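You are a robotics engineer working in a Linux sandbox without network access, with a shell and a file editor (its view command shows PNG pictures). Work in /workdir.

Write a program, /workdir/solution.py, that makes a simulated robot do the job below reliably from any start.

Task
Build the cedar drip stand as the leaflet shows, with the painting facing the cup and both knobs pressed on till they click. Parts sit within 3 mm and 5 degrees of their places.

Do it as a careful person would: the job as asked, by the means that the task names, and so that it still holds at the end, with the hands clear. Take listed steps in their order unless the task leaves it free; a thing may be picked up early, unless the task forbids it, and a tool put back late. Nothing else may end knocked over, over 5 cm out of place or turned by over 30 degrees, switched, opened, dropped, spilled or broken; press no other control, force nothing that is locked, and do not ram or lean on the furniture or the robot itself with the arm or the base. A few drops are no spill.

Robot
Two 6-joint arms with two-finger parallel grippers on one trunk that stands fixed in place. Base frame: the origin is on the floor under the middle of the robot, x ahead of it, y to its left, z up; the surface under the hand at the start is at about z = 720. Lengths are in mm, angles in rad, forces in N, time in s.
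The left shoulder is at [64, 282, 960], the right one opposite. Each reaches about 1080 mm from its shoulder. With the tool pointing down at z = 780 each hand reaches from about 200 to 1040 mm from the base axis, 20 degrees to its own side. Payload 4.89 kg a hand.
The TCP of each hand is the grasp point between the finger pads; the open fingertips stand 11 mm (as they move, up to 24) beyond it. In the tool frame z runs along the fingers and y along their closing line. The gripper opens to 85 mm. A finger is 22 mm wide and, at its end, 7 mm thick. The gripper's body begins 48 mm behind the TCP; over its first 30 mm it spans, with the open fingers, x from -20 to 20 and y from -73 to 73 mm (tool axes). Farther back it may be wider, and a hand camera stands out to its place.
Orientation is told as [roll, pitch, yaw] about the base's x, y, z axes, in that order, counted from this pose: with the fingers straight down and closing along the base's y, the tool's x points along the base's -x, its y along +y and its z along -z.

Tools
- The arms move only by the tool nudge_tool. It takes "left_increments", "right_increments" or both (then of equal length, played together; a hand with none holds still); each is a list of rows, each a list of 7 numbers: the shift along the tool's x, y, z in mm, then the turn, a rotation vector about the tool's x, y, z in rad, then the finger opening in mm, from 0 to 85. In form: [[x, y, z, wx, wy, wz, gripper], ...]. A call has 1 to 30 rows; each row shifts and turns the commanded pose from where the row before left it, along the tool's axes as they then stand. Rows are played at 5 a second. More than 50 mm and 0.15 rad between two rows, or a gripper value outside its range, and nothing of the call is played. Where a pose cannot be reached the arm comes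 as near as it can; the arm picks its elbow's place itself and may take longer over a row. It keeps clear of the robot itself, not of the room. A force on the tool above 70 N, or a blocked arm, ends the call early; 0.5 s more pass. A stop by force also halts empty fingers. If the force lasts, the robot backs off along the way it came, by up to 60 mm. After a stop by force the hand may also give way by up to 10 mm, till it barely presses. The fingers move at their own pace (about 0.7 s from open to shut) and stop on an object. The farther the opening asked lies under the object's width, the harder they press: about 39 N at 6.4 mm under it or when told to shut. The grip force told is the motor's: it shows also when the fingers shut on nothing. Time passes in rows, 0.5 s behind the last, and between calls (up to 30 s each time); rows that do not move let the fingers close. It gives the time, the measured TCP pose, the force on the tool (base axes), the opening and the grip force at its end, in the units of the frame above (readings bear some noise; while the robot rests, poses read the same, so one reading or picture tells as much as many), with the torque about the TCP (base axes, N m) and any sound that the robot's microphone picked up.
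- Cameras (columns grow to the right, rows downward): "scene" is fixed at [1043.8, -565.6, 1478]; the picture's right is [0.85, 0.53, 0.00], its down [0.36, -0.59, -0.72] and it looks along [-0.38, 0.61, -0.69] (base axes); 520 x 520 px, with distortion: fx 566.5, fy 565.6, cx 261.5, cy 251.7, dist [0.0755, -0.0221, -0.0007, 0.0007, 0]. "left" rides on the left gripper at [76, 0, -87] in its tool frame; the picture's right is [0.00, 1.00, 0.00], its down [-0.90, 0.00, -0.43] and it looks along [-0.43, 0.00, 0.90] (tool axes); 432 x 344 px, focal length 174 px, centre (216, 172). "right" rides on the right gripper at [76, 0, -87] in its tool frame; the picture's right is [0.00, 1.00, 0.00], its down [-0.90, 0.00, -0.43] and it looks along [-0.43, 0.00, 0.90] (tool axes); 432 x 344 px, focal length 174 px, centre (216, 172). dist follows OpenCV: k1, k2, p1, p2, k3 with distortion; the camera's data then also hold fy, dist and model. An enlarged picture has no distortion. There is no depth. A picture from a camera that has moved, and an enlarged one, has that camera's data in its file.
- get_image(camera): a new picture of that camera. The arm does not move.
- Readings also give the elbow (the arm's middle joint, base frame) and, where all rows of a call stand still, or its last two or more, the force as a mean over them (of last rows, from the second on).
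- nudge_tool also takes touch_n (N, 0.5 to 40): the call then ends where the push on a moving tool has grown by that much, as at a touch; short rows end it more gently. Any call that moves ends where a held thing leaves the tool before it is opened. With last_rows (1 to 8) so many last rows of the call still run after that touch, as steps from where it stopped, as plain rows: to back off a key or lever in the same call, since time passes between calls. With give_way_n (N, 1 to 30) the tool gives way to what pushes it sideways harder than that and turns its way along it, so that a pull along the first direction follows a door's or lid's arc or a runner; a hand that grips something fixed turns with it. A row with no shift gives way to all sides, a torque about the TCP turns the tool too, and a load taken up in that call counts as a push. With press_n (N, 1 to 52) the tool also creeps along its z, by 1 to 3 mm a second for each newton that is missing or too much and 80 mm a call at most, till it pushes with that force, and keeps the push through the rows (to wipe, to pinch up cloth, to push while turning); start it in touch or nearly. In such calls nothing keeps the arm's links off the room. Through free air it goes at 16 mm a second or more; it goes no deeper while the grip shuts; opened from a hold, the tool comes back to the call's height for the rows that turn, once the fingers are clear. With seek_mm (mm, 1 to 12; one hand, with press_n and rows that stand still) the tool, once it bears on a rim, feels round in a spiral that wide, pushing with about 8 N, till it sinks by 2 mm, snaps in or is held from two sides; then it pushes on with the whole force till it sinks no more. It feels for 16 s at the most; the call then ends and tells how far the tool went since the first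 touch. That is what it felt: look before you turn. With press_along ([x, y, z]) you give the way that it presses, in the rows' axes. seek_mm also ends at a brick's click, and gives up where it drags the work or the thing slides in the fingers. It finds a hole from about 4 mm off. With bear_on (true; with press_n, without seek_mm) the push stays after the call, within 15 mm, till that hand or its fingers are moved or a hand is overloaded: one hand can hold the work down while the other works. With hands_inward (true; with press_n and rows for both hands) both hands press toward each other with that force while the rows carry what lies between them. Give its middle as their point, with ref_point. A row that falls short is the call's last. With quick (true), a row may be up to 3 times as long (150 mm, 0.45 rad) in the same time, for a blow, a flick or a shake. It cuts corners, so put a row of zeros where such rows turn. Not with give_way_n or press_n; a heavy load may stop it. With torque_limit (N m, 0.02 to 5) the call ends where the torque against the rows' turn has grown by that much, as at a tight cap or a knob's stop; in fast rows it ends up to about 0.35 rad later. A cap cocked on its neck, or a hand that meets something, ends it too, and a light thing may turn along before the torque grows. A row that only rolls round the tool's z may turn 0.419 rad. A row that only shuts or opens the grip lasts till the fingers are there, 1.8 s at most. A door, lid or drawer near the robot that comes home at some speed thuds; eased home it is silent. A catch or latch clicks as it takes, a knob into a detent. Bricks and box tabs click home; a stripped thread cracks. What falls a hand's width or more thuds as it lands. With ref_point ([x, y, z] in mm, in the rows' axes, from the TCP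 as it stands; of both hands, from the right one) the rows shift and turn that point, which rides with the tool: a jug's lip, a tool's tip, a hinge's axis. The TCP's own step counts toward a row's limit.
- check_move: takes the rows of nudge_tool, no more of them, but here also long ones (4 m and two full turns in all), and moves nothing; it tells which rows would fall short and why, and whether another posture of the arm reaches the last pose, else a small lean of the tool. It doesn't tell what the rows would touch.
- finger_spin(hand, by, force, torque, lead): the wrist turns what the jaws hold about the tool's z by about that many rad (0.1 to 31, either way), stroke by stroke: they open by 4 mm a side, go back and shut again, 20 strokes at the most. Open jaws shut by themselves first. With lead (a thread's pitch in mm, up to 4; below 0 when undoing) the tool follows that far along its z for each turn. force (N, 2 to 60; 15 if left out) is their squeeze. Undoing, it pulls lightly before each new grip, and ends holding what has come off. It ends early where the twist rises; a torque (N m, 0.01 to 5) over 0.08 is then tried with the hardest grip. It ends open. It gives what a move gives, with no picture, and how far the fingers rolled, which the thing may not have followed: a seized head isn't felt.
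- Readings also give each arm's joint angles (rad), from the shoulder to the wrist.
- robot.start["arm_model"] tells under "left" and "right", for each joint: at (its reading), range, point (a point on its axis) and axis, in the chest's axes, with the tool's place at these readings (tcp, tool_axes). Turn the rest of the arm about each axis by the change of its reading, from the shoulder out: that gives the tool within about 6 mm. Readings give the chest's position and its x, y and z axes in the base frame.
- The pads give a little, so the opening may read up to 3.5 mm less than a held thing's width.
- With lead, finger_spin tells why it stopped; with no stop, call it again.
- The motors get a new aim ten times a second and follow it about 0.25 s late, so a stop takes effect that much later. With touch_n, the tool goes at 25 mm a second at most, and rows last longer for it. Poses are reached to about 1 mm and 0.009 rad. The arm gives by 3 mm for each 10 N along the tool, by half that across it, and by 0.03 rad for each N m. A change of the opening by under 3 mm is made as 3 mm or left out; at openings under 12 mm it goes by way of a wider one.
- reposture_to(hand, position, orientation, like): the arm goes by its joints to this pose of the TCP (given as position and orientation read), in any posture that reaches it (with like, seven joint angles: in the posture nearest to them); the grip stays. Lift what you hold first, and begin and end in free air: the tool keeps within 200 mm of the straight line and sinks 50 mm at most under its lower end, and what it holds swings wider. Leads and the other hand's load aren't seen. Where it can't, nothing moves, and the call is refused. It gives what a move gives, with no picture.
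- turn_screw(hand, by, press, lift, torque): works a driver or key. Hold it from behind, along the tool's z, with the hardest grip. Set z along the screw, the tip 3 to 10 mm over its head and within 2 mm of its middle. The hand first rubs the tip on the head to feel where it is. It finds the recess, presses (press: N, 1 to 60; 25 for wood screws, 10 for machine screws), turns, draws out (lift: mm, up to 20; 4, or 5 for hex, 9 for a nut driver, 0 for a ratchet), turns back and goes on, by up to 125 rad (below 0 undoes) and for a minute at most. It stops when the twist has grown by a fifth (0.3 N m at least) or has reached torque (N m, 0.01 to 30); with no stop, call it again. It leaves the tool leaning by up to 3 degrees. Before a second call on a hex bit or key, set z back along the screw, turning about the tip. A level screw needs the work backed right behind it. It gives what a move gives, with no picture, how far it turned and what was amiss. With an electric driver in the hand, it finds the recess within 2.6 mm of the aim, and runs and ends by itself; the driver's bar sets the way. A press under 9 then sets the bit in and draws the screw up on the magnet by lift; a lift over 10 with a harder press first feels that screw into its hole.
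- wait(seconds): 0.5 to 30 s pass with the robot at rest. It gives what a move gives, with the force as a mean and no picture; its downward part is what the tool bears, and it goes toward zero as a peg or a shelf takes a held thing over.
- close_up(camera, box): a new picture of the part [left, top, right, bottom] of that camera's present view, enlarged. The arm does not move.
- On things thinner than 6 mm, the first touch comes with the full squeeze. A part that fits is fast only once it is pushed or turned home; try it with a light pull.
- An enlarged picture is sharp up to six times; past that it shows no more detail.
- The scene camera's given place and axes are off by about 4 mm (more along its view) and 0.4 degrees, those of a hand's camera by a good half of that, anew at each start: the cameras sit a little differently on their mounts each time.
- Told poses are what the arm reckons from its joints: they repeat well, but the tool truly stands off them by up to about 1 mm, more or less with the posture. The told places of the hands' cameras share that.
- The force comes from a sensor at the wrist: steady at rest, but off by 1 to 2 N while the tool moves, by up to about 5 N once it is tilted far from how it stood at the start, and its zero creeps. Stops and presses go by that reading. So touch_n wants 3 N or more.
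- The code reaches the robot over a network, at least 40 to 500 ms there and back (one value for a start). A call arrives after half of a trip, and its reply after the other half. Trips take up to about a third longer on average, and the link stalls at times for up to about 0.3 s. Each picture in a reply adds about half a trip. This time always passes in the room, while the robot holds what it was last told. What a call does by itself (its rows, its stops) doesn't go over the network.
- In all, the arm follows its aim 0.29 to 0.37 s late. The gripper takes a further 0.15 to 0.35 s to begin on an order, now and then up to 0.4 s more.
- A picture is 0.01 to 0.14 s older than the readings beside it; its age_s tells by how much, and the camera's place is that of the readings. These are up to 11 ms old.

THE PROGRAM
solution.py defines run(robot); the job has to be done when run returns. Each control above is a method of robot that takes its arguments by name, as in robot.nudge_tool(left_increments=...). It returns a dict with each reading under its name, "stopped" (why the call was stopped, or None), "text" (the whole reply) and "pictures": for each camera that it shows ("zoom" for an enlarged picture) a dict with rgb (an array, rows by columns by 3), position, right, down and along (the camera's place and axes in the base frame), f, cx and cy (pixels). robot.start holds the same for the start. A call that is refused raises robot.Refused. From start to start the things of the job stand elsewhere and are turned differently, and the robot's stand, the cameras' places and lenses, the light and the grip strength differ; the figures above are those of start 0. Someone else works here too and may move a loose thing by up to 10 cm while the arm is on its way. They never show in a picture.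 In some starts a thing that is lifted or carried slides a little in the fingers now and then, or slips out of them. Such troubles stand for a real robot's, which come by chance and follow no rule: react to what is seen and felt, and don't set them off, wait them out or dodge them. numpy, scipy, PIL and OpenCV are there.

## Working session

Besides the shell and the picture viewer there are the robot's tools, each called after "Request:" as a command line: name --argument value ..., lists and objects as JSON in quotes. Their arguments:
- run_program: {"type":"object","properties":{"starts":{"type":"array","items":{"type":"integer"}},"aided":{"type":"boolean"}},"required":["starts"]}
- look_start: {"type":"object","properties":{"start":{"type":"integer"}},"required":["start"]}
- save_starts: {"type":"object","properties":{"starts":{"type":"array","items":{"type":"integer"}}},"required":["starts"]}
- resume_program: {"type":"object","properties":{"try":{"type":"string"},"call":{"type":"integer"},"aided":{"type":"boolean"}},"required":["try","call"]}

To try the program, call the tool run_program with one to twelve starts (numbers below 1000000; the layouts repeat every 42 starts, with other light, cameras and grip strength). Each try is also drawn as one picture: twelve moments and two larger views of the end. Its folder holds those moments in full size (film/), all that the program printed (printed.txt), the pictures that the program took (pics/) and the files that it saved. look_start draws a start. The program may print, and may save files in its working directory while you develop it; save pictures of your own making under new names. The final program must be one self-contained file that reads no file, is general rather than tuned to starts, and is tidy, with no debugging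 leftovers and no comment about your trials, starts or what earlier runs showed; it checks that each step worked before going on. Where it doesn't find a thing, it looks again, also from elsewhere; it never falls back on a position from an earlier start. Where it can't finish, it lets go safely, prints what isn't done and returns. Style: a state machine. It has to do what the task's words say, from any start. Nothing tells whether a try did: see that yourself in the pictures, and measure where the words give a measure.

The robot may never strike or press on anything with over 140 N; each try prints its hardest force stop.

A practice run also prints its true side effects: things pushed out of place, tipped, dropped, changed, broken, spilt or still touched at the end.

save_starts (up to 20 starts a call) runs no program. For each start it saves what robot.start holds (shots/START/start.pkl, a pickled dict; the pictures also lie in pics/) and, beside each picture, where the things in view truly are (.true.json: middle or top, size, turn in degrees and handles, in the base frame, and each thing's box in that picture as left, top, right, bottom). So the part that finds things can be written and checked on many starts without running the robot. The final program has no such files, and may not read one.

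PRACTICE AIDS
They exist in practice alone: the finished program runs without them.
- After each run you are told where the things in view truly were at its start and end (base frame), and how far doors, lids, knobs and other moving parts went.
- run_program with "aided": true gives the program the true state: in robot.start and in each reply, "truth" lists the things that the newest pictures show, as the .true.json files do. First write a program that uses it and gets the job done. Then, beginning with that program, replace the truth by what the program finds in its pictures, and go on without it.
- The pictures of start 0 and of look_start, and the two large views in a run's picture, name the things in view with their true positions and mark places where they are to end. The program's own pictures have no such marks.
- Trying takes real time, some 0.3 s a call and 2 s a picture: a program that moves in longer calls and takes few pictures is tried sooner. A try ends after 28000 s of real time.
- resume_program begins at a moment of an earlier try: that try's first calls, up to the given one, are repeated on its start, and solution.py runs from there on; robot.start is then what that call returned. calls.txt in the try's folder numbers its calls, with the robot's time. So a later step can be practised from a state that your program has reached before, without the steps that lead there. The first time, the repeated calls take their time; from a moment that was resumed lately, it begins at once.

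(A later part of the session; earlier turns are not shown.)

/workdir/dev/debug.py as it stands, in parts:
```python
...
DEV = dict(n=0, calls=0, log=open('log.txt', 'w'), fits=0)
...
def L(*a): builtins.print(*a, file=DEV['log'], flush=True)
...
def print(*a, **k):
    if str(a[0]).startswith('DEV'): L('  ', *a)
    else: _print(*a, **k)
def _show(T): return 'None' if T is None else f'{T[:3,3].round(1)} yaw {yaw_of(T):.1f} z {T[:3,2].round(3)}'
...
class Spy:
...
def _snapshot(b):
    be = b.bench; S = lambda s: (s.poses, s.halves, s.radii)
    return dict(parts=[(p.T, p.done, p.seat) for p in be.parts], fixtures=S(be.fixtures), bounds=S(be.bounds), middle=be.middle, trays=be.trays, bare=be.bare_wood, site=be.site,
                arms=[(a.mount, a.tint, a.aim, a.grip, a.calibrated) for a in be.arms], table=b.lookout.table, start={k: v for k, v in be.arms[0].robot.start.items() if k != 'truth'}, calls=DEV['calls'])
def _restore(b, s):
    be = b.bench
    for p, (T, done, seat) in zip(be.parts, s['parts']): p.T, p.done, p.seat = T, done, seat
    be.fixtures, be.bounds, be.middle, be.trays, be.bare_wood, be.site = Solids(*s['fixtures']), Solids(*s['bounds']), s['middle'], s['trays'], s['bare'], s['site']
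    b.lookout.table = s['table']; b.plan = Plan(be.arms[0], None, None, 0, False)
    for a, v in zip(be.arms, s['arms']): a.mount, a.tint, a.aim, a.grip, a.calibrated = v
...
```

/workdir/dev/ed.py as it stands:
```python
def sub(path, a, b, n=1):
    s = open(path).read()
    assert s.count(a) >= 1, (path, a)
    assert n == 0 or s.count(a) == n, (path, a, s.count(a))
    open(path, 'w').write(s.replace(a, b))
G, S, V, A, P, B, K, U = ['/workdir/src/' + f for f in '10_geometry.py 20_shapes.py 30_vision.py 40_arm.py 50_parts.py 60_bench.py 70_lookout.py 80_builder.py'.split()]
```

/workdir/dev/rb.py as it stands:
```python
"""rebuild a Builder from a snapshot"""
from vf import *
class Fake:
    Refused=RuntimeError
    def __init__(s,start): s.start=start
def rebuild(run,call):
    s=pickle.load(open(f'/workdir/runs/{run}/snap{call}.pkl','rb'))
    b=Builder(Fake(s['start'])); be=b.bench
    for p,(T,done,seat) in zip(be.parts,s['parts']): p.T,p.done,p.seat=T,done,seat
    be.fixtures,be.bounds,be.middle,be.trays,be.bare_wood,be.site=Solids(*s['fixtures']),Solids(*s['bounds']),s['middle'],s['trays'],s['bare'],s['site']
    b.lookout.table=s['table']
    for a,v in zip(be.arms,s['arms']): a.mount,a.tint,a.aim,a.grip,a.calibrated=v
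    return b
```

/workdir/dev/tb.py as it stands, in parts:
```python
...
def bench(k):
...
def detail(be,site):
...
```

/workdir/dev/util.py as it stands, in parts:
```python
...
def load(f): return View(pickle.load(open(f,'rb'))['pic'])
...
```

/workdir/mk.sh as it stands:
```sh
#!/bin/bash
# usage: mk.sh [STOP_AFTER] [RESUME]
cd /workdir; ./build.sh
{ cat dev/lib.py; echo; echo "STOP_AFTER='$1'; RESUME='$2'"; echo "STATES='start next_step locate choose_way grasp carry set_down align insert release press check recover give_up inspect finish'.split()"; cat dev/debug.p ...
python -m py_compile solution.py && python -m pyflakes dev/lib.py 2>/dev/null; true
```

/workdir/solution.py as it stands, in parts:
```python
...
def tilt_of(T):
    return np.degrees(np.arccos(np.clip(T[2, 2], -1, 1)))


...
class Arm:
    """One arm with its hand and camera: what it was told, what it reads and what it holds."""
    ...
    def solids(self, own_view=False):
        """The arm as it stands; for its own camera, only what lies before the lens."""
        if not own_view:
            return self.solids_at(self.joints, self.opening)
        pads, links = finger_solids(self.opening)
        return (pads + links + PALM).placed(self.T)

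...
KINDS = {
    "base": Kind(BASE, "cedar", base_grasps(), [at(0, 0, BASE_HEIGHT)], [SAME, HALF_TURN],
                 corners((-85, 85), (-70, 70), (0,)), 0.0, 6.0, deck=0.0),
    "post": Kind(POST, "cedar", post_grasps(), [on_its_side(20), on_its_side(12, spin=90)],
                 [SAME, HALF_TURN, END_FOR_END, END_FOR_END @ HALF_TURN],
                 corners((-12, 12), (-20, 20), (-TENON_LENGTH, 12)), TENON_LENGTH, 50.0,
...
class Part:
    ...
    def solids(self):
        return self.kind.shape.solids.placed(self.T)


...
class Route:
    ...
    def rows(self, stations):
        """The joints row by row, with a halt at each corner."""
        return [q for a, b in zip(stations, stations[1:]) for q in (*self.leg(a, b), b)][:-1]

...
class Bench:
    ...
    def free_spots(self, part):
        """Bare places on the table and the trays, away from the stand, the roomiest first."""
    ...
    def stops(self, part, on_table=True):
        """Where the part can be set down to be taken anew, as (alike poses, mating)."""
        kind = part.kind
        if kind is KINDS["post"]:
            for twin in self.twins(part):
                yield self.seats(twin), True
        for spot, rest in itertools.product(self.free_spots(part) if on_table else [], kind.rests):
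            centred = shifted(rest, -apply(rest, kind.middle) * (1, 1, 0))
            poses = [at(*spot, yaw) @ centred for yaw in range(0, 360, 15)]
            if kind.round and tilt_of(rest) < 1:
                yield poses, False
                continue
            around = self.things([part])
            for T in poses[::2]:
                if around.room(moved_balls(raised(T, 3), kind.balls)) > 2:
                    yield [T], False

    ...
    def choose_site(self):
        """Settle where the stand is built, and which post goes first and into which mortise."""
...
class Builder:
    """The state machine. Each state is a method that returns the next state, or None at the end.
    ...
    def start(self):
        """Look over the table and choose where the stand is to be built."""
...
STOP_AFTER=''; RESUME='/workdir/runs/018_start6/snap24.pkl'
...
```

View /workdir/runs/019_start6/film.png

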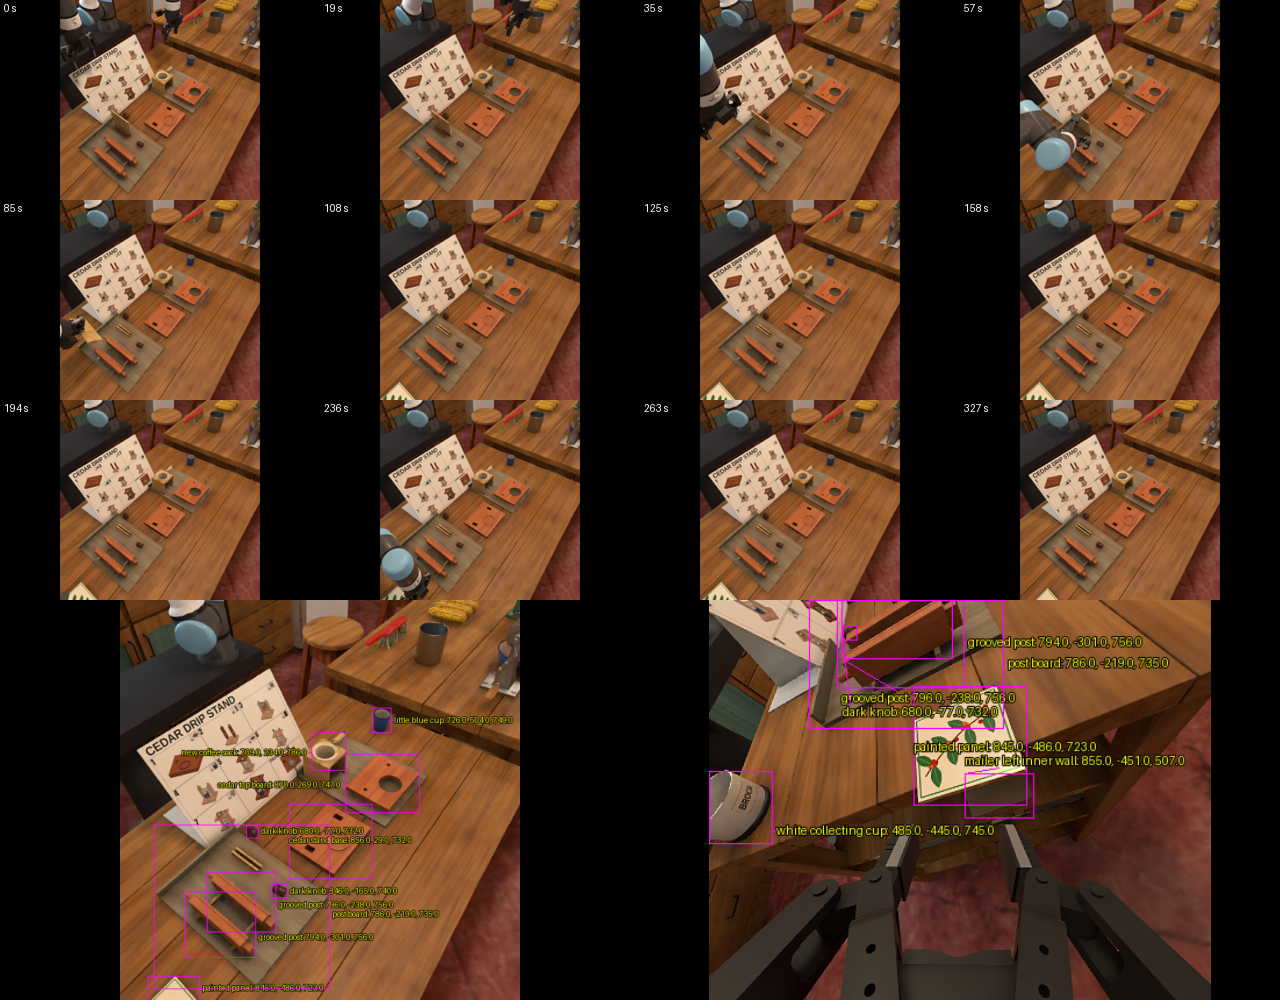

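```bash
cd /workdir && cat > dev/drops.py <<'E'

# ---- practice harness: opens the fingers in mid carry
HR = None
DROPPED = {}
_play = Arm.play
def play(self, poses, *a, **k):
    b = DEV.get('b')
    if DEV.get('armed') and b.hold is not None and self is b.arm:
        if DEV['armed'] == 'lift' and k.get('step') == 12.0: DEV['open_at'] = 1 + int(HR.integers(0, 3)); DEV['armed'] = None
        elif len(poses) > 5: DEV['open_at'] = int(HR.integers(0, len(poses) - 2)); DEV['armed'] = None
    return _play(self, poses, *a, **k)
Arm.play = play
_get = Spy.__getattr__
def get(s, k):
    call = _get(s, k)
    def wrapped(**kw):
        if k == 'nudge_tool' and DEV.get('open_at') is not None:
            key = next(x for x in kw if 'incr' in x); rows = [list(r) for r in kw[key]]; at_ = DEV['open_at']
            if at_ < len(rows):
                if at_ + 4 > len(rows) and len(rows) <= 26: rows += [[0.] * 6 + rows[-1][6:] for _ in range(4)]
                at_ = min(at_, len(rows) - 4)
                for r in rows[at_:at_ + 3]: r[6] = min(85., r[6] + 26)
                L('   HARNESS opens at row', at_, 'of', len(rows)); DEV['open_at'] = None; kw[key] = rows
            else: DEV['open_at'] -= len(rows)
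        out = call(**kw)
        for t in (out.get('truth') or []):
            if isinstance(t, dict) and 'centre' in t:
                seen = DEV.setdefault('truth', {}).setdefault(t['name'], [])
                row = (t['centre'], t.get('yaw'), t.get('tilt'))
                if row not in seen:
                    seen.append(row)
                    if len(seen) > 1 and DEV['b'].hold is None and any(w in t['name'] for w in ('post', 'panel', 'cup', 'top', 'knob', 'sock', 'base')): L('      TRUE', t['name'], *row)
        return out
    return wrapped
Spy.__getattr__ = get
_grasp = Builder.grasp
def grasp(self):
    global HR
    DEV['b'] = self
    if HR is None: HR = np.random.default_rng(int(abs(sum(self.bench.arms[0].robot.start['left_position'])) * 10) + SEED)
    kind = next(k for k, v in KINDS.items() if v is self.part.kind); DEV['armed'] = None
    if DROPPED.get(self.part.name, 0) < TIMES.get(kind, 1) and HR.random() < DROPS.get(kind, 0):
        DROPPED[self.part.name] = DROPPED.get(self.part.name, 0) + 1; DEV['armed'] = 'lift' if HR.random() < 0.15 else 'carry'
    return _grasp(self)
Builder.grasp = grasp
_init = Builder.__init__
def init(self, robot): DEV['b'] = self; _init(self, robot)
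Builder.__init__ = init
_give_up = Builder.give_up
def give_up(self):
    part = self.part
    if part is not None and self.hold is None and part.kind.colour != 'cedar' and part in self.bench.parts:
        print('ABANDONED', part.name); L('ABANDONED', part.name, _show(part.T))
        if part.T is not None: self.bench.fixtures += part.solids()
        self.bench.parts.remove(part); self.setbacks = 0; self.escape = None
        return self.next_step
    return _give_up(self)
Builder.give_up = give_up
_choose = Builder.choose_way
def choose_way(self):
    pickle.dump(_snapshot(self), open(f'way{DEV["calls"]}.pkl', 'wb'))
    if SKIP_FLAT and self.part.kind is KINDS['panel'] and tilt_of(self.part.T) > 30: return self.give_up
    return _choose(self)
Builder.choose_way = choose_way
MOST_SETBACKS = 4
E
cat > mkd.sh <<'E'
#!/bin/bash
# usage: mkd.sh 'python settings' [STOP_AFTER] [RESUME]
cd /workdir; ./mk.sh "$2" "$3"; { echo "DROPS={}; TIMES={}; SEED=0; SKIP_FLAT=False"; cat dev/drops.py; echo "$1"; } >> solution.py; python -m py_compile solution.py
E
chmod +x mkd.sh; cd dev; python - <<'E'
from ed import *
sub('debug.py',"dict(parts=[(p.T, p.done, p.seat) for p in be.parts],","dict(parts=[(p.T, p.done, p.seat) for p in be.parts], names=[p.name for p in be.parts],")
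sub('debug.py',"    for p, (T, done, seat) in zip(be.parts, s['parts'])","    be.parts[:] = [p for p in be.parts if p.name in s.get('names', [p.name])]\n    for p, (T, done, seat) in zip(be.parts, s['parts'])")
sub('rb.py',"    for p,(T,done,seat) in zip","    be.parts[:]=[p for p in be.parts if p.name in s.get('names',[p.name])]\n    for p,(T,done,seat) in zip")
sub('rb.py',"snap{call}.pkl'","{call if isinstance(call,str) else \"snap%d\"%call}.pkl'")
sub(B,"        for spot, rest in itertools.product(self.free_spots(part) if on_table else [], kind.rests):","        for spot, rest in itertools.product(self.free_spots(part) if on_table and kind is not KINDS[\"panel\"] else [], kind.rests):")
E
cd ..; ./mkd.sh "DROPS=dict(post=.3,panel=1,cup=.8,top=.6,knob=.7,sock=.9); SKIP_FLAT=True"; cd dev; python - <<'E'
from tb import *
import time
be=bench(3).bench; be.site,be.parts[1].seat,be.parts[2].seat=pickle.load(open('sites.pkl','rb'))[3]
print({k:len(v.grasps) for k,v in KINDS.items()})
t=time.time(); print(detail(be,be.site),time.time()-t)
t=time.time(); be.choose_site(); print(time.time()-t)
E
```

```text
{'base': 2, 'post': 448, 'panel': 42, 'cup': 624, 'top': 80, 'knob': 2352, 'sock': 360}
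first po:r1.3 second p:r0.3 panel:l0.2 cup:l0.0 top boar:l0.2 first kn:r1.1 second k:r1.2 sock:l0.2 0.8311662673950195
53.43764686584473
```

```bash
cd /workdir && ls && wc -l src/*.py && cat mk.sh mkd.sh build.sh && cat dev/drops.py
```

```text
__pycache__
bak
build.sh
dev
mk.sh
mkd.sh
mont.py
pics
runs
shots
solution.py
src
start0
tab.py
   196 src/10_geometry.py
   243 src/20_shapes.py
   289 src/30_vision.py
   282 src/40_arm.py
   200 src/50_parts.py
   340 src/60_bench.py
   264 src/70_lookout.py
   468 src/80_builder.py
  2282 total
#!/bin/bash
# usage: mk.sh [STOP_AFTER] [RESUME]
cd /workdir; ./build.sh
{ cat dev/lib.py; echo; echo "STOP_AFTER='$1'; RESUME='$2'"; echo "STATES='start next_step locate choose_way grasp carry set_down align insert release press check recover give_up inspect finish'.split()"; cat dev/debug.py; } > solution.py
python -m py_compile solution.py && python -m pyflakes dev/lib.py 2>/dev/null; true
#!/bin/bash
# usage: mkd.sh 'python settings' [STOP_AFTER] [RESUME]
cd /workdir; ./mk.sh "$2" "$3"; { echo "DROPS={}; TIMES={}; SEED=0; SKIP_FLAT=False"; cat dev/drops.py; echo "$1"; } >> solution.py; python -m py_compile solution.py
#!/bin/bash
cd /workdir; cat src/*.py > dev/lib.py

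# ---- practice harness: opens the fingers in mid carry
HR = None
DROPPED = {}
_play = Arm.play
def play(self, poses, *a, **k):
    b = DEV.get('b')
    if DEV.get('armed') and b.hold is not None and self is b.arm:
        if DEV['armed'] == 'lift' and k.get('step') == 12.0: DEV['open_at'] = 1 + int(HR.integers(0, 3)); DEV['armed'] = None
        elif len(poses) > 5: DEV['open_at'] = int(HR.integers(0, len(poses) - 2)); DEV['armed'] = None
    return _play(self, poses, *a, **k)
Arm.play = play
_get = Spy.__getattr__
def get(s, k):
    call = _get(s, k)
    def wrapped(**kw):
        if k == 'nudge_tool' and DEV.get('open_at') is not None:
            key = next(x for x in kw if 'incr' in x); rows = [list(r) for r in kw[key]]; at_ = DEV['open_at']
            if at_ < len(rows):
                if at_ + 4 > len(rows) and len(rows) <= 26: rows += [[0.] * 6 + rows[-1][6:] for _ in range(4)]
                at_ = min(at_, len(rows) - 4)
                for r in rows[at_:at_ + 3]: r[6] = min(85., r[6] + 26)
                L('   HARNESS opens at row', at_, 'of', len(rows)); DEV['open_at'] = None; kw[key] = rows
            else: DEV['open_at'] -= len(rows)
        out = call(**kw)
        for t in (out.get('truth') or []):
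            if isinstance(t, dict) and 'centre' in t:
                seen = DEV.setdefault('truth', {}).setdefault(t['name'], [])
                row = (t['centre'], t.get('yaw'), t.get('tilt'))
                if row not in seen:
                    seen.append(row)
                    if len(seen) > 1 and DEV['b'].hold is None and any(w in t['name'] for w in ('post', 'panel', 'cup', 'top', 'knob', 'sock', 'base')): L('      TRUE', t['name'], *row)
        return out
    return wrapped
Spy.__getattr__ = get
_grasp = Builder.grasp
def grasp(self):
    global HR
    DEV['b'] = self
    if HR is None: HR = np.random.default_rng(int(abs(sum(self.bench.arms[0].robot.start['left_position'])) * 10) + SEED)
    kind = next(k for k, v in KINDS.items() if v is self.part.kind); DEV['armed'] = None
    if DROPPED.get(self.part.name, 0) < TIMES.get(kind, 1) and HR.random() < DROPS.get(kind, 0):
        DROPPED[self.part.name] = DROPPED.get(self.part.name, 0) + 1; DEV['armed'] = 'lift' if HR.random() < 0.15 else 'carry'
    return _grasp(self)
Builder.grasp = grasp
_init = Builder.__init__
def init(self, robot): DEV['b'] = self; _init(self, robot)
Builder.__init__ = init
_give_up = Builder.give_up
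def give_up(self):
    part = self.part
    if part is not None and self.hold is None and part.kind.colour != 'cedar' and part in self.bench.parts:
        print('ABANDONED', part.name); L('ABANDONED', part.name, _show(part.T))
        if part.T is not None: self.bench.fixtures += part.solids()
        self.bench.parts.remove(part); self.setbacks = 0; self.escape = None
        return self.next_step
    return _give_up(self)
Builder.give_up = give_up
_choose = Builder.choose_way
def choose_way(self):
    pickle.dump(_snapshot(self), open(f'way{DEV["calls"]}.pkl', 'wb'))
    if SKIP_FLAT and self.part.kind is KINDS['panel'] and tilt_of(self.part.T) > 30: return self.give_up
    return _choose(self)
Builder.choose_way = choose_way
MOST_SETBACKS = 4
```

```bash
cd /workdir && cat src/80_builder.py
```

```text
# ---------------------------------------------------------------- the job

MOST_SETBACKS, MOST_GRASPS = 8, 8
PROBES = [np.zeros(3)] * 2 + [about(EZ, 144 * k) @ EX * 2.2 for k in range(5)]
LEAN = 22.0


class Builder:
    """The state machine. Each state is a method that returns the next state, or None at the end.

    part    the part at hand
    plan    how it is being moved; `seat` is the plan's goal in the stand's frame
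    hold    its pose in the tool's frame, while it is held; `source` is where it was taken from
    escape  a pose to which the working hand can retreat in a straight line, while it is among things
    """

    def __init__(self, robot):
        readings = dict(robot.start)
        self.troubles = Setback, robot.Refused
        self.bench = Bench([Arm(robot, name, readings) for name in HANDS])
        self.lookout = Lookout(self.bench)
        self.part = self.plan = self.seat = self.hold = self.source = self.escape = None
        self.setbacks = self.misses = self.probes = self.inspections = 0

    def run(self):
        state = self.start
        while state:
            try:
                state = state()
            except self.troubles as trouble:
                print(f"setback with the {self.part.name if self.part else 'bench'}: {trouble}")
                self.setbacks += 1
                state = self.recover if self.setbacks <= MOST_SETBACKS else self.give_up

    # ---- helpers

    @property
    def arm(self):
        return self.plan.arm

    @property
    def due(self):
        return next((part for part in self.bench.parts if not part.done), None)

    @property
    def goal(self):
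        return self.bench.base.T @ self.seat if self.plan.mating else self.plan.goal

    @property
    def standoff(self):
        """The height from which the held part comes down to its goal."""
        kind = self.part.kind
        return kind.entry + STANDOFF if self.plan.mating else self.bench.lift(self.part, self.goal)

    @property
    def short(self):
        """How far the held part is above its goal."""
        return (self.arm.T @ self.hold)[2, 3] - self.goal[2, 3]

    @property
    def clicked(self):
        """Whether a click was heard since the part was taken."""
        return any(arm.heard_click for arm in self.bench.arms)

    def adopt(self, plan):
        self.plan = plan
        self.seat = inv(self.bench.base.T) @ plan.goal if plan.mating else None

    def tool_goal(self, height=0.0):
        """The tool's pose that brings the held part this far above its goal."""
        return raised(self.goal @ inv(self.hold), height)

    def present_pick(self):
        grasp = self.plan.grasp
        return [(self.arm, Grasp(inv(self.hold), grasp.width, 0.0, (grasp.opening - grasp.width) / 2), 0.0)]

    def check_hold(self):
        if not self.arm.grips:
            raise Setback("it has slipped out of the fingers")

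    def glide(self, T, touch=5.0, step=2.5):
        """Go straight to T slowly; tells whether something was touched on the way."""
        return bool(self.arm.play([T], step=step, touch_n=touch)["stopped"])

    def way_ahead(self):
        """The room that the working arm needs to set its part down and back off."""
        arm, P = self.arm, self.tool_goal()
        poses = [raised(P, h) for h in np.linspace(0, self.standoff, 3)] + [backed(P, APPROACH)]
        joints = [arm.kinematics.joints(T, 0.0) for T in poses]
        return sum((arm.solids_at(q, self.plan.grasp.opening) for q in joints if q is not None), Solids()).grown(15.0)

    def fit_in_fingers(self, views, spread):
        """Fit the held part, which may have slid between the pads and turned about the line through them."""
        kind, grip = self.part.kind, inv(self.hold)
        axes, spin = grip[:3, :3], vec(1, 1, 0.01 if kind.round else 1)[:, None]
        subject = self.bench.subject(self.part)
        starts = [self.arm.T @ pose(about(EY, angle * spread)) @ self.hold for angle in (0, -12, 12)]
        near = subject.fit(views, 3.0, spin * axes * 2.0, grip[:3, 3])
        far = subject.fit(views, axes * (9, 4, 9) * spread, spin * axes * (3, 9, 5) * spread, grip[:3, 3], starts)
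        return far if far.worth() > near.worth() + 0.04 * near.count else near

    def glance_at_hold(self):
        """See by the hand's own camera how the part lies in the fingers."""
        part, arm = self.part, self.arm
        part.T = arm.T @ self.hold
        view = self.lookout.picture(arm, Sight(apply(part.T, part.kind.corners), 20.0, [self.bench.subject(part)]))
        found = self.fit_in_fingers([view], 0.6)
        if found.good:
            self.hold = inv(arm.T) @ found.T

    def measure_hold(self, rough):
        """See the held part and the stand in the same pictures, and so where the one is to the other."""
        bench, part, arm, kind = self.bench, self.part, self.arm, self.part.kind
        part.T = arm.T @ self.hold
        points = np.vstack([apply(part.T, kind.corners if rough else kind.joint),
                            apply(raised(self.goal, kind.entry - 12), kind.joint)])
        sight = Sight(points, 18.0 if rough else 12.0, [bench.subject(part), bench.stand()])
        views = self.lookout.two_views(sight, [bench.other(arm)], 35.0, self.way_ahead())
        views = self.lookout.anchor(views, sight.centre, 6.0 if rough else 2.0)
        self.check_hold()
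        if not views:
            raise Setback("the stand is not where it was")
        if self.lookout.strike_off(views, 1.5):
            raise Setback(f"the {self.due.name} has left its place")
        found = None
        if not rough:
            found = bench.subject(part).fit(views, 2.0, (1, 1, 0.01 if kind.round else 1), kind.joint.mean(0))
        if not found or not found.good:
            found = self.fit_in_fingers(views, 1.0)
        if not found.good:
            raise Setback("it is not made out in the fingers")
        self.hold, part.T = inv(arm.T) @ found.T, found.T

    def misfit(self, part, views, proud=0.0):
        """How far a part is off its seat in these views, in tolerances, and its fit."""
        kind, part.T = part.kind, self.bench.base.T @ part.seat
        found = self.bench.subject(part).fit(views, (4, 4, 4 + proud / 2), (3, 3, 0.01 if kind.round else 3), kind.middle)
        sunk = raised(found.T, -np.clip(found.T[2, 3] - part.T[2, 3], 0, proud))
        distance, degrees = gap(*(T @ pose(p=kind.middle) for T in (sunk, part.T)))
        return max(distance / 2.5, degrees / (8.0 if proud else 4.0)), found

    def sits(self, part, proud=0.0):
        """Whether the part is seen in its seat, or up to `proud` above; in doubt it is looked at from elsewhere."""
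        bench = self.bench
        for attempt in range(3):
            part.T = bench.base.T @ part.seat
            sight = Sight(apply(part.T, part.kind.corners), 16.0, [bench.subject(part), bench.stand(part)])
            views = self.lookout.two_views(sight, [bench.other(self.arm), self.arm], 40.0, anew=attempt > 0)
            views = self.lookout.anchor(views, sight.centre, 5.0, part)
            offset, found = self.misfit(part, views, proud)
            print(f"DEV sits {part.name} {offset:.2f} {found.share:.2f}", (inv(part.T) @ found.T)[:3, 3].round(1))
            if found.good:
                part.T = found.T
                if offset < 1:
                    self.lookout.strike_off(views, 1.5)
                    return True
            self.lookout.vary()
        return False

    # ---- states

    def start(self):
        """Look over the table and choose where the stand is to be built."""
        bench, lookout = self.bench, self.lookout
        for arm in bench.arms:
            arm.play([raised(arm.aim, max(1070 - arm.aim[2, 3], 0))], FULL_OPEN)
        lookout.survey(bench.arms)
        if not lookout.find_fixtures():
            raise Setback("the trays are not found")
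        lookout.place_parts(bench.parts)
        bench.choose_site()
        return self.next_step

    def next_step(self):
        self.part = self.bench.on_the_site() or self.due
        return self.locate if self.part else self.inspect

    def locate(self):
        """Find the part: where it was last seen, else wherever new wide pictures suggest."""
        part, lookout = self.part, self.lookout
        if part.T is not None and lookout.examine(part, part.T):
            return self.choose_way
        if not lookout.fresh:
            lookout.survey(self.bench.arms)
        if any(lookout.examine(part, guess) for guess in lookout.guesses(part, thorough=True)):
            return self.choose_way
        raise Setback("it is not found")

    def choose_way(self):
        """Straight to its seat, else by a stop on the way; a part that is not due is only put aside."""
        bench, part, seen = self.bench, self.part, self.part.T
        if part.grasped > part.excused and bench.nearly_seated(part):
            part.excused = part.grasped
            return self.press if part.kind is KINDS["knob"] else self.check
        if part.grasped >= MOST_GRASPS:
            return self.give_up
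        plan = (part is self.due and bench.direct_or_twin(part)) or bench.indirect(part)
        if plan:
            self.adopt(plan)
            return self.grasp if part.T is seen else self.locate
        hindrance = bench.hindrance(part) if part is self.due else None
        if not hindrance:
            raise Setback("no grasp is found for it")
        self.part = hindrance
        return self.locate

    def grasp(self):
        bench, part, arm, grasp = self.bench, self.part, self.arm, self.plan.grasp
        G = part.T @ grasp.T
        self.lookout.fresh, self.misses = False, 0
        arm.heard_click = bench.other(arm).heard_click = False
        bench.park(bench.other(arm))
        bench.go(arm, backed(G, APPROACH), grasp.opening)
        subject = bench.subject(part)
        view = self.lookout.picture(arm, Sight(apply(part.T, part.kind.corners), 12.0, [subject]))
        found = subject.fit([view], 2.0, 1.0, part.kind.middle)
        self.source, self.escape = part.T, arm.aim
        if found.count > 40 and (not found.good or gap(found.T @ grasp.T, G)[0] > 4):
            raise Setback("it is no longer where it was")
        part.grasped += 1
        if part is bench.base:
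            if not self.glide(raised(G, -8), 3.0) or abs(arm.T[2, 3] - G[2, 3] + 4) > 3:
                raise Setback("the fingers do not meet its top face")
            arm.play([raised(arm.aim, arm.T[2, 3] + 3.5 - arm.aim[2, 3])])
        elif self.glide(G, step=4.0) and gap(arm.T, G)[0] > 3:
            raise Setback("the fingers meet something on their way to it")
        arm.set_fingers(grasp.width - 9)
        if abs(arm.opening - grasp.width + 1) > 4:
            raise Setback("the fingers do not shut on it as they should")
        self.hold, self.escape = inv(grasp.T), raised(arm.aim, bench.lift(part, self.source))
        arm.play([self.escape], step=12.0)
        self.check_hold()
        self.glance_at_hold()
        return self.carry

    def carry(self):
        bench, part, arm = self.bench, self.part, self.arm
        part.T, self.escape, self.probes = None, None, 0
        bench.go(arm, self.tool_goal(self.standoff), None, moved_balls(self.hold, part.kind.balls),
                 (5.0,) if part is bench.base else (30.0, 14.0))
        self.check_hold()
        self.escape = arm.aim
        return self.align if self.plan.mating else self.set_down

    def set_down(self):
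        self.glance_at_hold()
        if self.part.kind is KINDS["panel"]:
            slide = self.hold @ self.plan.grasp.T
            self.hold = pose(turn(turn_of(slide[:3, :3]) * EY), slide[:3, 3] * (1, 0, 1)) @ inv(self.plan.grasp.T)
        for probe in PROBES[1:]:
            self.glide(shifted(self.tool_goal(self.standoff), probe / 2), step=6.0)
            self.glide(shifted(self.tool_goal(-6), probe / 2), 4.0)
            self.check_hold()
            if self.short < 6:
                return self.release
        raise Setback("something is in the way where it is to be set down")

    def align(self):
        """Bring the held part true over its seat, by sight."""
        bench, part = self.bench, self.part
        self.measure_hold(rough=True)
        if max(gap(inv(self.hold), self.plan.grasp.T)) > 5:
            goals = [self.goal @ at(0, 0, 0, spin) for spin in sorted(part.kind.spins, key=lambda a: abs(wrap(a)))]
            plan = bench.plan(part, self.present_pick(), goals, True, 0.0)
            if not plan:
                raise Setback("it has slid too far in the fingers")
            plan.final = self.plan.final
            self.adopt(plan)
            return self.carry
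        self.arm.play([self.tool_goal(self.standoff)], step=20.0)
        self.escape = self.arm.aim
        if self.glide(self.tool_goal(part.kind.entry + 8), step=4.0):
            self.check_hold()
            raise Setback("it meets something above its seat")
        self.measure_hold(rough=False)
        return self.insert

    def lean_in(self, aside):
        """Lead the panel into the grooves: leaning, its lower edge finds them; then it is set upright."""
        bench, arm = self.bench, self.arm

        def leaning(side, share, across, height):
            edge = pose(about(EX, -side * share * LEAN), vec(0, side * across, POST_LENGTH + height) + aside)
            return self.goal @ edge @ at(0, -3 * side, 0) @ inv(self.hold)

        bench.park(bench.other(arm))
        around = bench.obstacles(arm, [self.part])
        side = min((1, -1), key=lambda s: arm.ease([leaning(s, k, 1.2, 5) for k in (0.5, 1)], arm.opening, around))
        arm.play([leaning(side, share, 1.2, 5) for share in np.linspace(0, 1, 5)])
        arm.reach(leaning(side, 1, 1.2, 2))
        self.glide(leaning(side, 1, 1.2, -5), 3.0, 1.0)
        depth = apply(inv(self.goal) @ arm.T @ self.hold, (0, 3 * side, 0))[2] - POST_LENGTH
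        arm.play([leaning(side, 1 - t, 4.5 + 0.9 * t, depth + 0.6 - 2.5 * t) for t in np.linspace(0, 1, 12)],
                 step=4.0, touch_n=5.0)
        self.glide(leaning(side, 0, 5, -10), step=2.0)
        if self.short < POST_LENGTH - 7:
            self.glide(leaning(side, 0, 3, -30), step=3.0)

    def insert(self):
        """Lower the part into its seat; where it stands on the rim, lift it, look again and try beside."""
        arm, kind = self.arm, self.part.kind
        inside = kind.entry - 2.0
        home = 4.0 if kind is KINDS["knob"] else min(inside, 1.8)
        if kind is KINDS["panel"]:
            self.lean_in(PROBES[self.probes] * 0.6)
        else:
            arm.reach(shifted(self.tool_goal(kind.entry + 2), PROBES[self.probes]))
        for touch in (6.0, 10.0, 15.0):
            self.check_hold()
            self.glide(raised(arm.aim, arm.T[2, 3] - arm.aim[2, 3] - self.short - 5), touch)
            print(f"DEV short {self.short:.1f}")
            if not home < self.short < inside:
                break
        self.check_hold()
        if self.short < min(inside, 6.0):
            return self.release
        self.probes += 1
        if self.probes == len(PROBES):
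            raise Setback("it does not go into its seat")
        arm.play([raised(arm.aim, kind.entry + 8 - self.short), self.tool_goal(kind.entry + 8)], step=6.0)
        self.measure_hold(rough=False)
        return self.insert

    def release(self):
        arm, part = self.arm, self.part
        part.T, self.hold, self.escape = arm.T @ self.hold, None, backed(arm.aim, APPROACH)
        arm.set_fingers(self.plan.grasp.opening)
        arm.play([self.escape], step=12.0)
        self.escape = None
        if not self.plan.final:
            return self.next_step
        return self.press if part.kind is KINDS["knob"] else self.check

    def press(self):
        """Push the knob down with the shut fingertips, harder and harder, till it clicks."""
        bench, part = self.bench, self.part
        if not self.sits(part, proud=7.0):
            raise Setback("it is not on its pin")
        ball, options = apply(part.T, (0, 0, KNOB_HEIGHT - BALL_RADIUS)), []
        obstacles = {arm: bench.obstacles(arm, [part], parked=True) for arm in bench.arms}
        for arm, tilt, azimuth, roll in itertools.product(bench.arms, (0, 10, 20, 30), range(0, 360, 45), (0, 90, 180, 270)):
            R = frame(*slanted(azimuth, tilt)) @ about(EZ, roll)
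            T = pose(R, ball - R[:, 2] * (BALL_RADIUS + fingertip(0)))
            cost = tilt / 15 + arm.ease([raised(T, 30), raised(T, -12)], 0.0, obstacles[arm])
            if cost < np.inf:
                options.append((cost + 0.03 * abs(arm.kinematics.joints(T) - arm.joints).max(), arm, T))
        if not options:
            raise Setback("no hand can press it")
        _, arm, T = min(options, key=lambda option: option[0])
        self.plan.arm = arm
        bench.park(bench.other(arm))
        bench.go(arm, raised(T, 30), 0.0)
        self.escape = arm.aim
        if not self.glide(raised(T, -8), 4.0):
            raise Setback("the fingertips do not meet it")
        for force in (20.0, 35.0, 52.0, 52.0):
            arm.play([arm.aim] * 10, press_n=force, press_along=[*map(float, arm.aim[:3, :3].T @ -EZ)])
            print("DEV pressed", force, (arm.T[:3, 3] - T[:3, 3]).round(1), self.clicked)
            if self.clicked:
                break
        arm.play([self.escape], step=12.0)
        self.escape = None
        return self.check

    def check(self):
        """See whether the part sits where it should."""
        bench, part = self.bench, self.part
        if part is bench.base:
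            if not self.lookout.examine(part, part.T):
                raise Setback("it is lost from sight")
            distance, degrees = gap(part.T, bench.site)
            if distance < 8 and degrees < 4 and tilt_of(part.T) < 1.5:
                part.T, part.done = at(*part.T[:2, 3], TABLE + BASE_HEIGHT, yaw_of(part.T)), True
        elif not self.sits(part):
            raise Setback("it does not sit in its place")
        elif part.kind is KINDS["knob"] and not self.clicked and (inv(bench.base.T @ part.seat) @ part.T)[2, 3] > 1.1:
            raise Setback("it has not clicked")
        else:
            part.done = True
        if part.done:
            self.setbacks = 0
        return self.next_step

    def inspect(self):
        """Look the finished stand over once more."""
        bench = self.bench
        loose = [part for part in bench.parts if part.kind.colour != "cedar"]
        sight = Sight(apply(bench.base.T, corners((-70, 70), (-90, 30), (0, 200))), 10.0, list(map(bench.subject, loose)))
        views = self.lookout.anchor(self.lookout.two_views(sight, bench.arms, 30.0), sight.centre, 6.0)
        if not views:
            raise Setback("the stand is not where it was")
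        self.lookout.strike_off(views, 1.5)
        for part in loose:
            offset, found = self.misfit(part, views)
            print(f"DEV inspect {part.name} {offset:.2f} {found.share:.2f}")
            part.done = (found.good and offset < 1) or self.sits(part)
        self.inspections += 1
        if self.due:
            return self.next_step if self.inspections < 3 else self.give_up
        return self.finish

    def finish(self):
        for arm in self.bench.arms:
            self.bench.park(arm)
        print("the drip stand is built")
        return None

    def retreat(self):
        """Take the working hand out from among the things, with its part if it still has it."""
        if self.hold is not None and not self.arm.grips:
            self.hold, self.part.T = None, None
        if self.escape is not None:
            if self.hold is None and self.arm.grips:
                self.arm.set_fingers(self.arm.opening + 12)
            self.arm.play([self.escape], step=8.0)
            self.escape = None
        if self.hold is not None:
            self.part.T = self.arm.T @ self.hold

    def way_back(self):
        plan = Plan(self.arm, self.plan.grasp, self.source, 0.0, False)
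        plan.final = False
        return plan

    def recover(self):
        """Get clear and take stock. A part that is still held is tried once more, then set down."""
        bench, lookout = self.bench, self.lookout
        self.retreat()
        lookout.vary()
        if bench.site is None:
            return self.start
        lookout.survey(bench.arms if self.hold is None else [bench.other(self.arm)])
        if bench.base.done:
            lookout.find_stand()
            lookout.strike_off(lookout.overview, 3.0)
        if self.hold is None:
            lookout.place_parts([part for part in bench.parts if not part.done and part is not self.part])
            return self.next_step
        lookout.fresh = False
        self.misses += 1
        if self.plan.final and self.due is not self.part:
            lookout.place_parts([self.due])
            self.misses += 2
        if self.misses > 2:
            self.adopt(bench.indirect(self.part, self.present_pick()) or self.way_back())
        return self.carry

    def give_up(self):
        """Set down what is held, take the hands away and tell what is left to do."""
        with contextlib.suppress(*self.troubles):
            self.retreat()
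            if self.hold is not None:
                self.adopt(self.way_back())
                with contextlib.suppress(*self.troubles):
                    self.carry()
                self.glide(raised(self.arm.aim, TABLE - self.arm.aim[2, 3]), 4.0)
                self.release()
        for arm in self.bench.arms:
            with contextlib.suppress(*self.troubles):
                self.bench.park(arm)
        print("not done:", ", ".join(part.name for part in self.bench.parts if not part.done) or "the last look")
        return None


def run(robot):
    Builder(robot).run()
```

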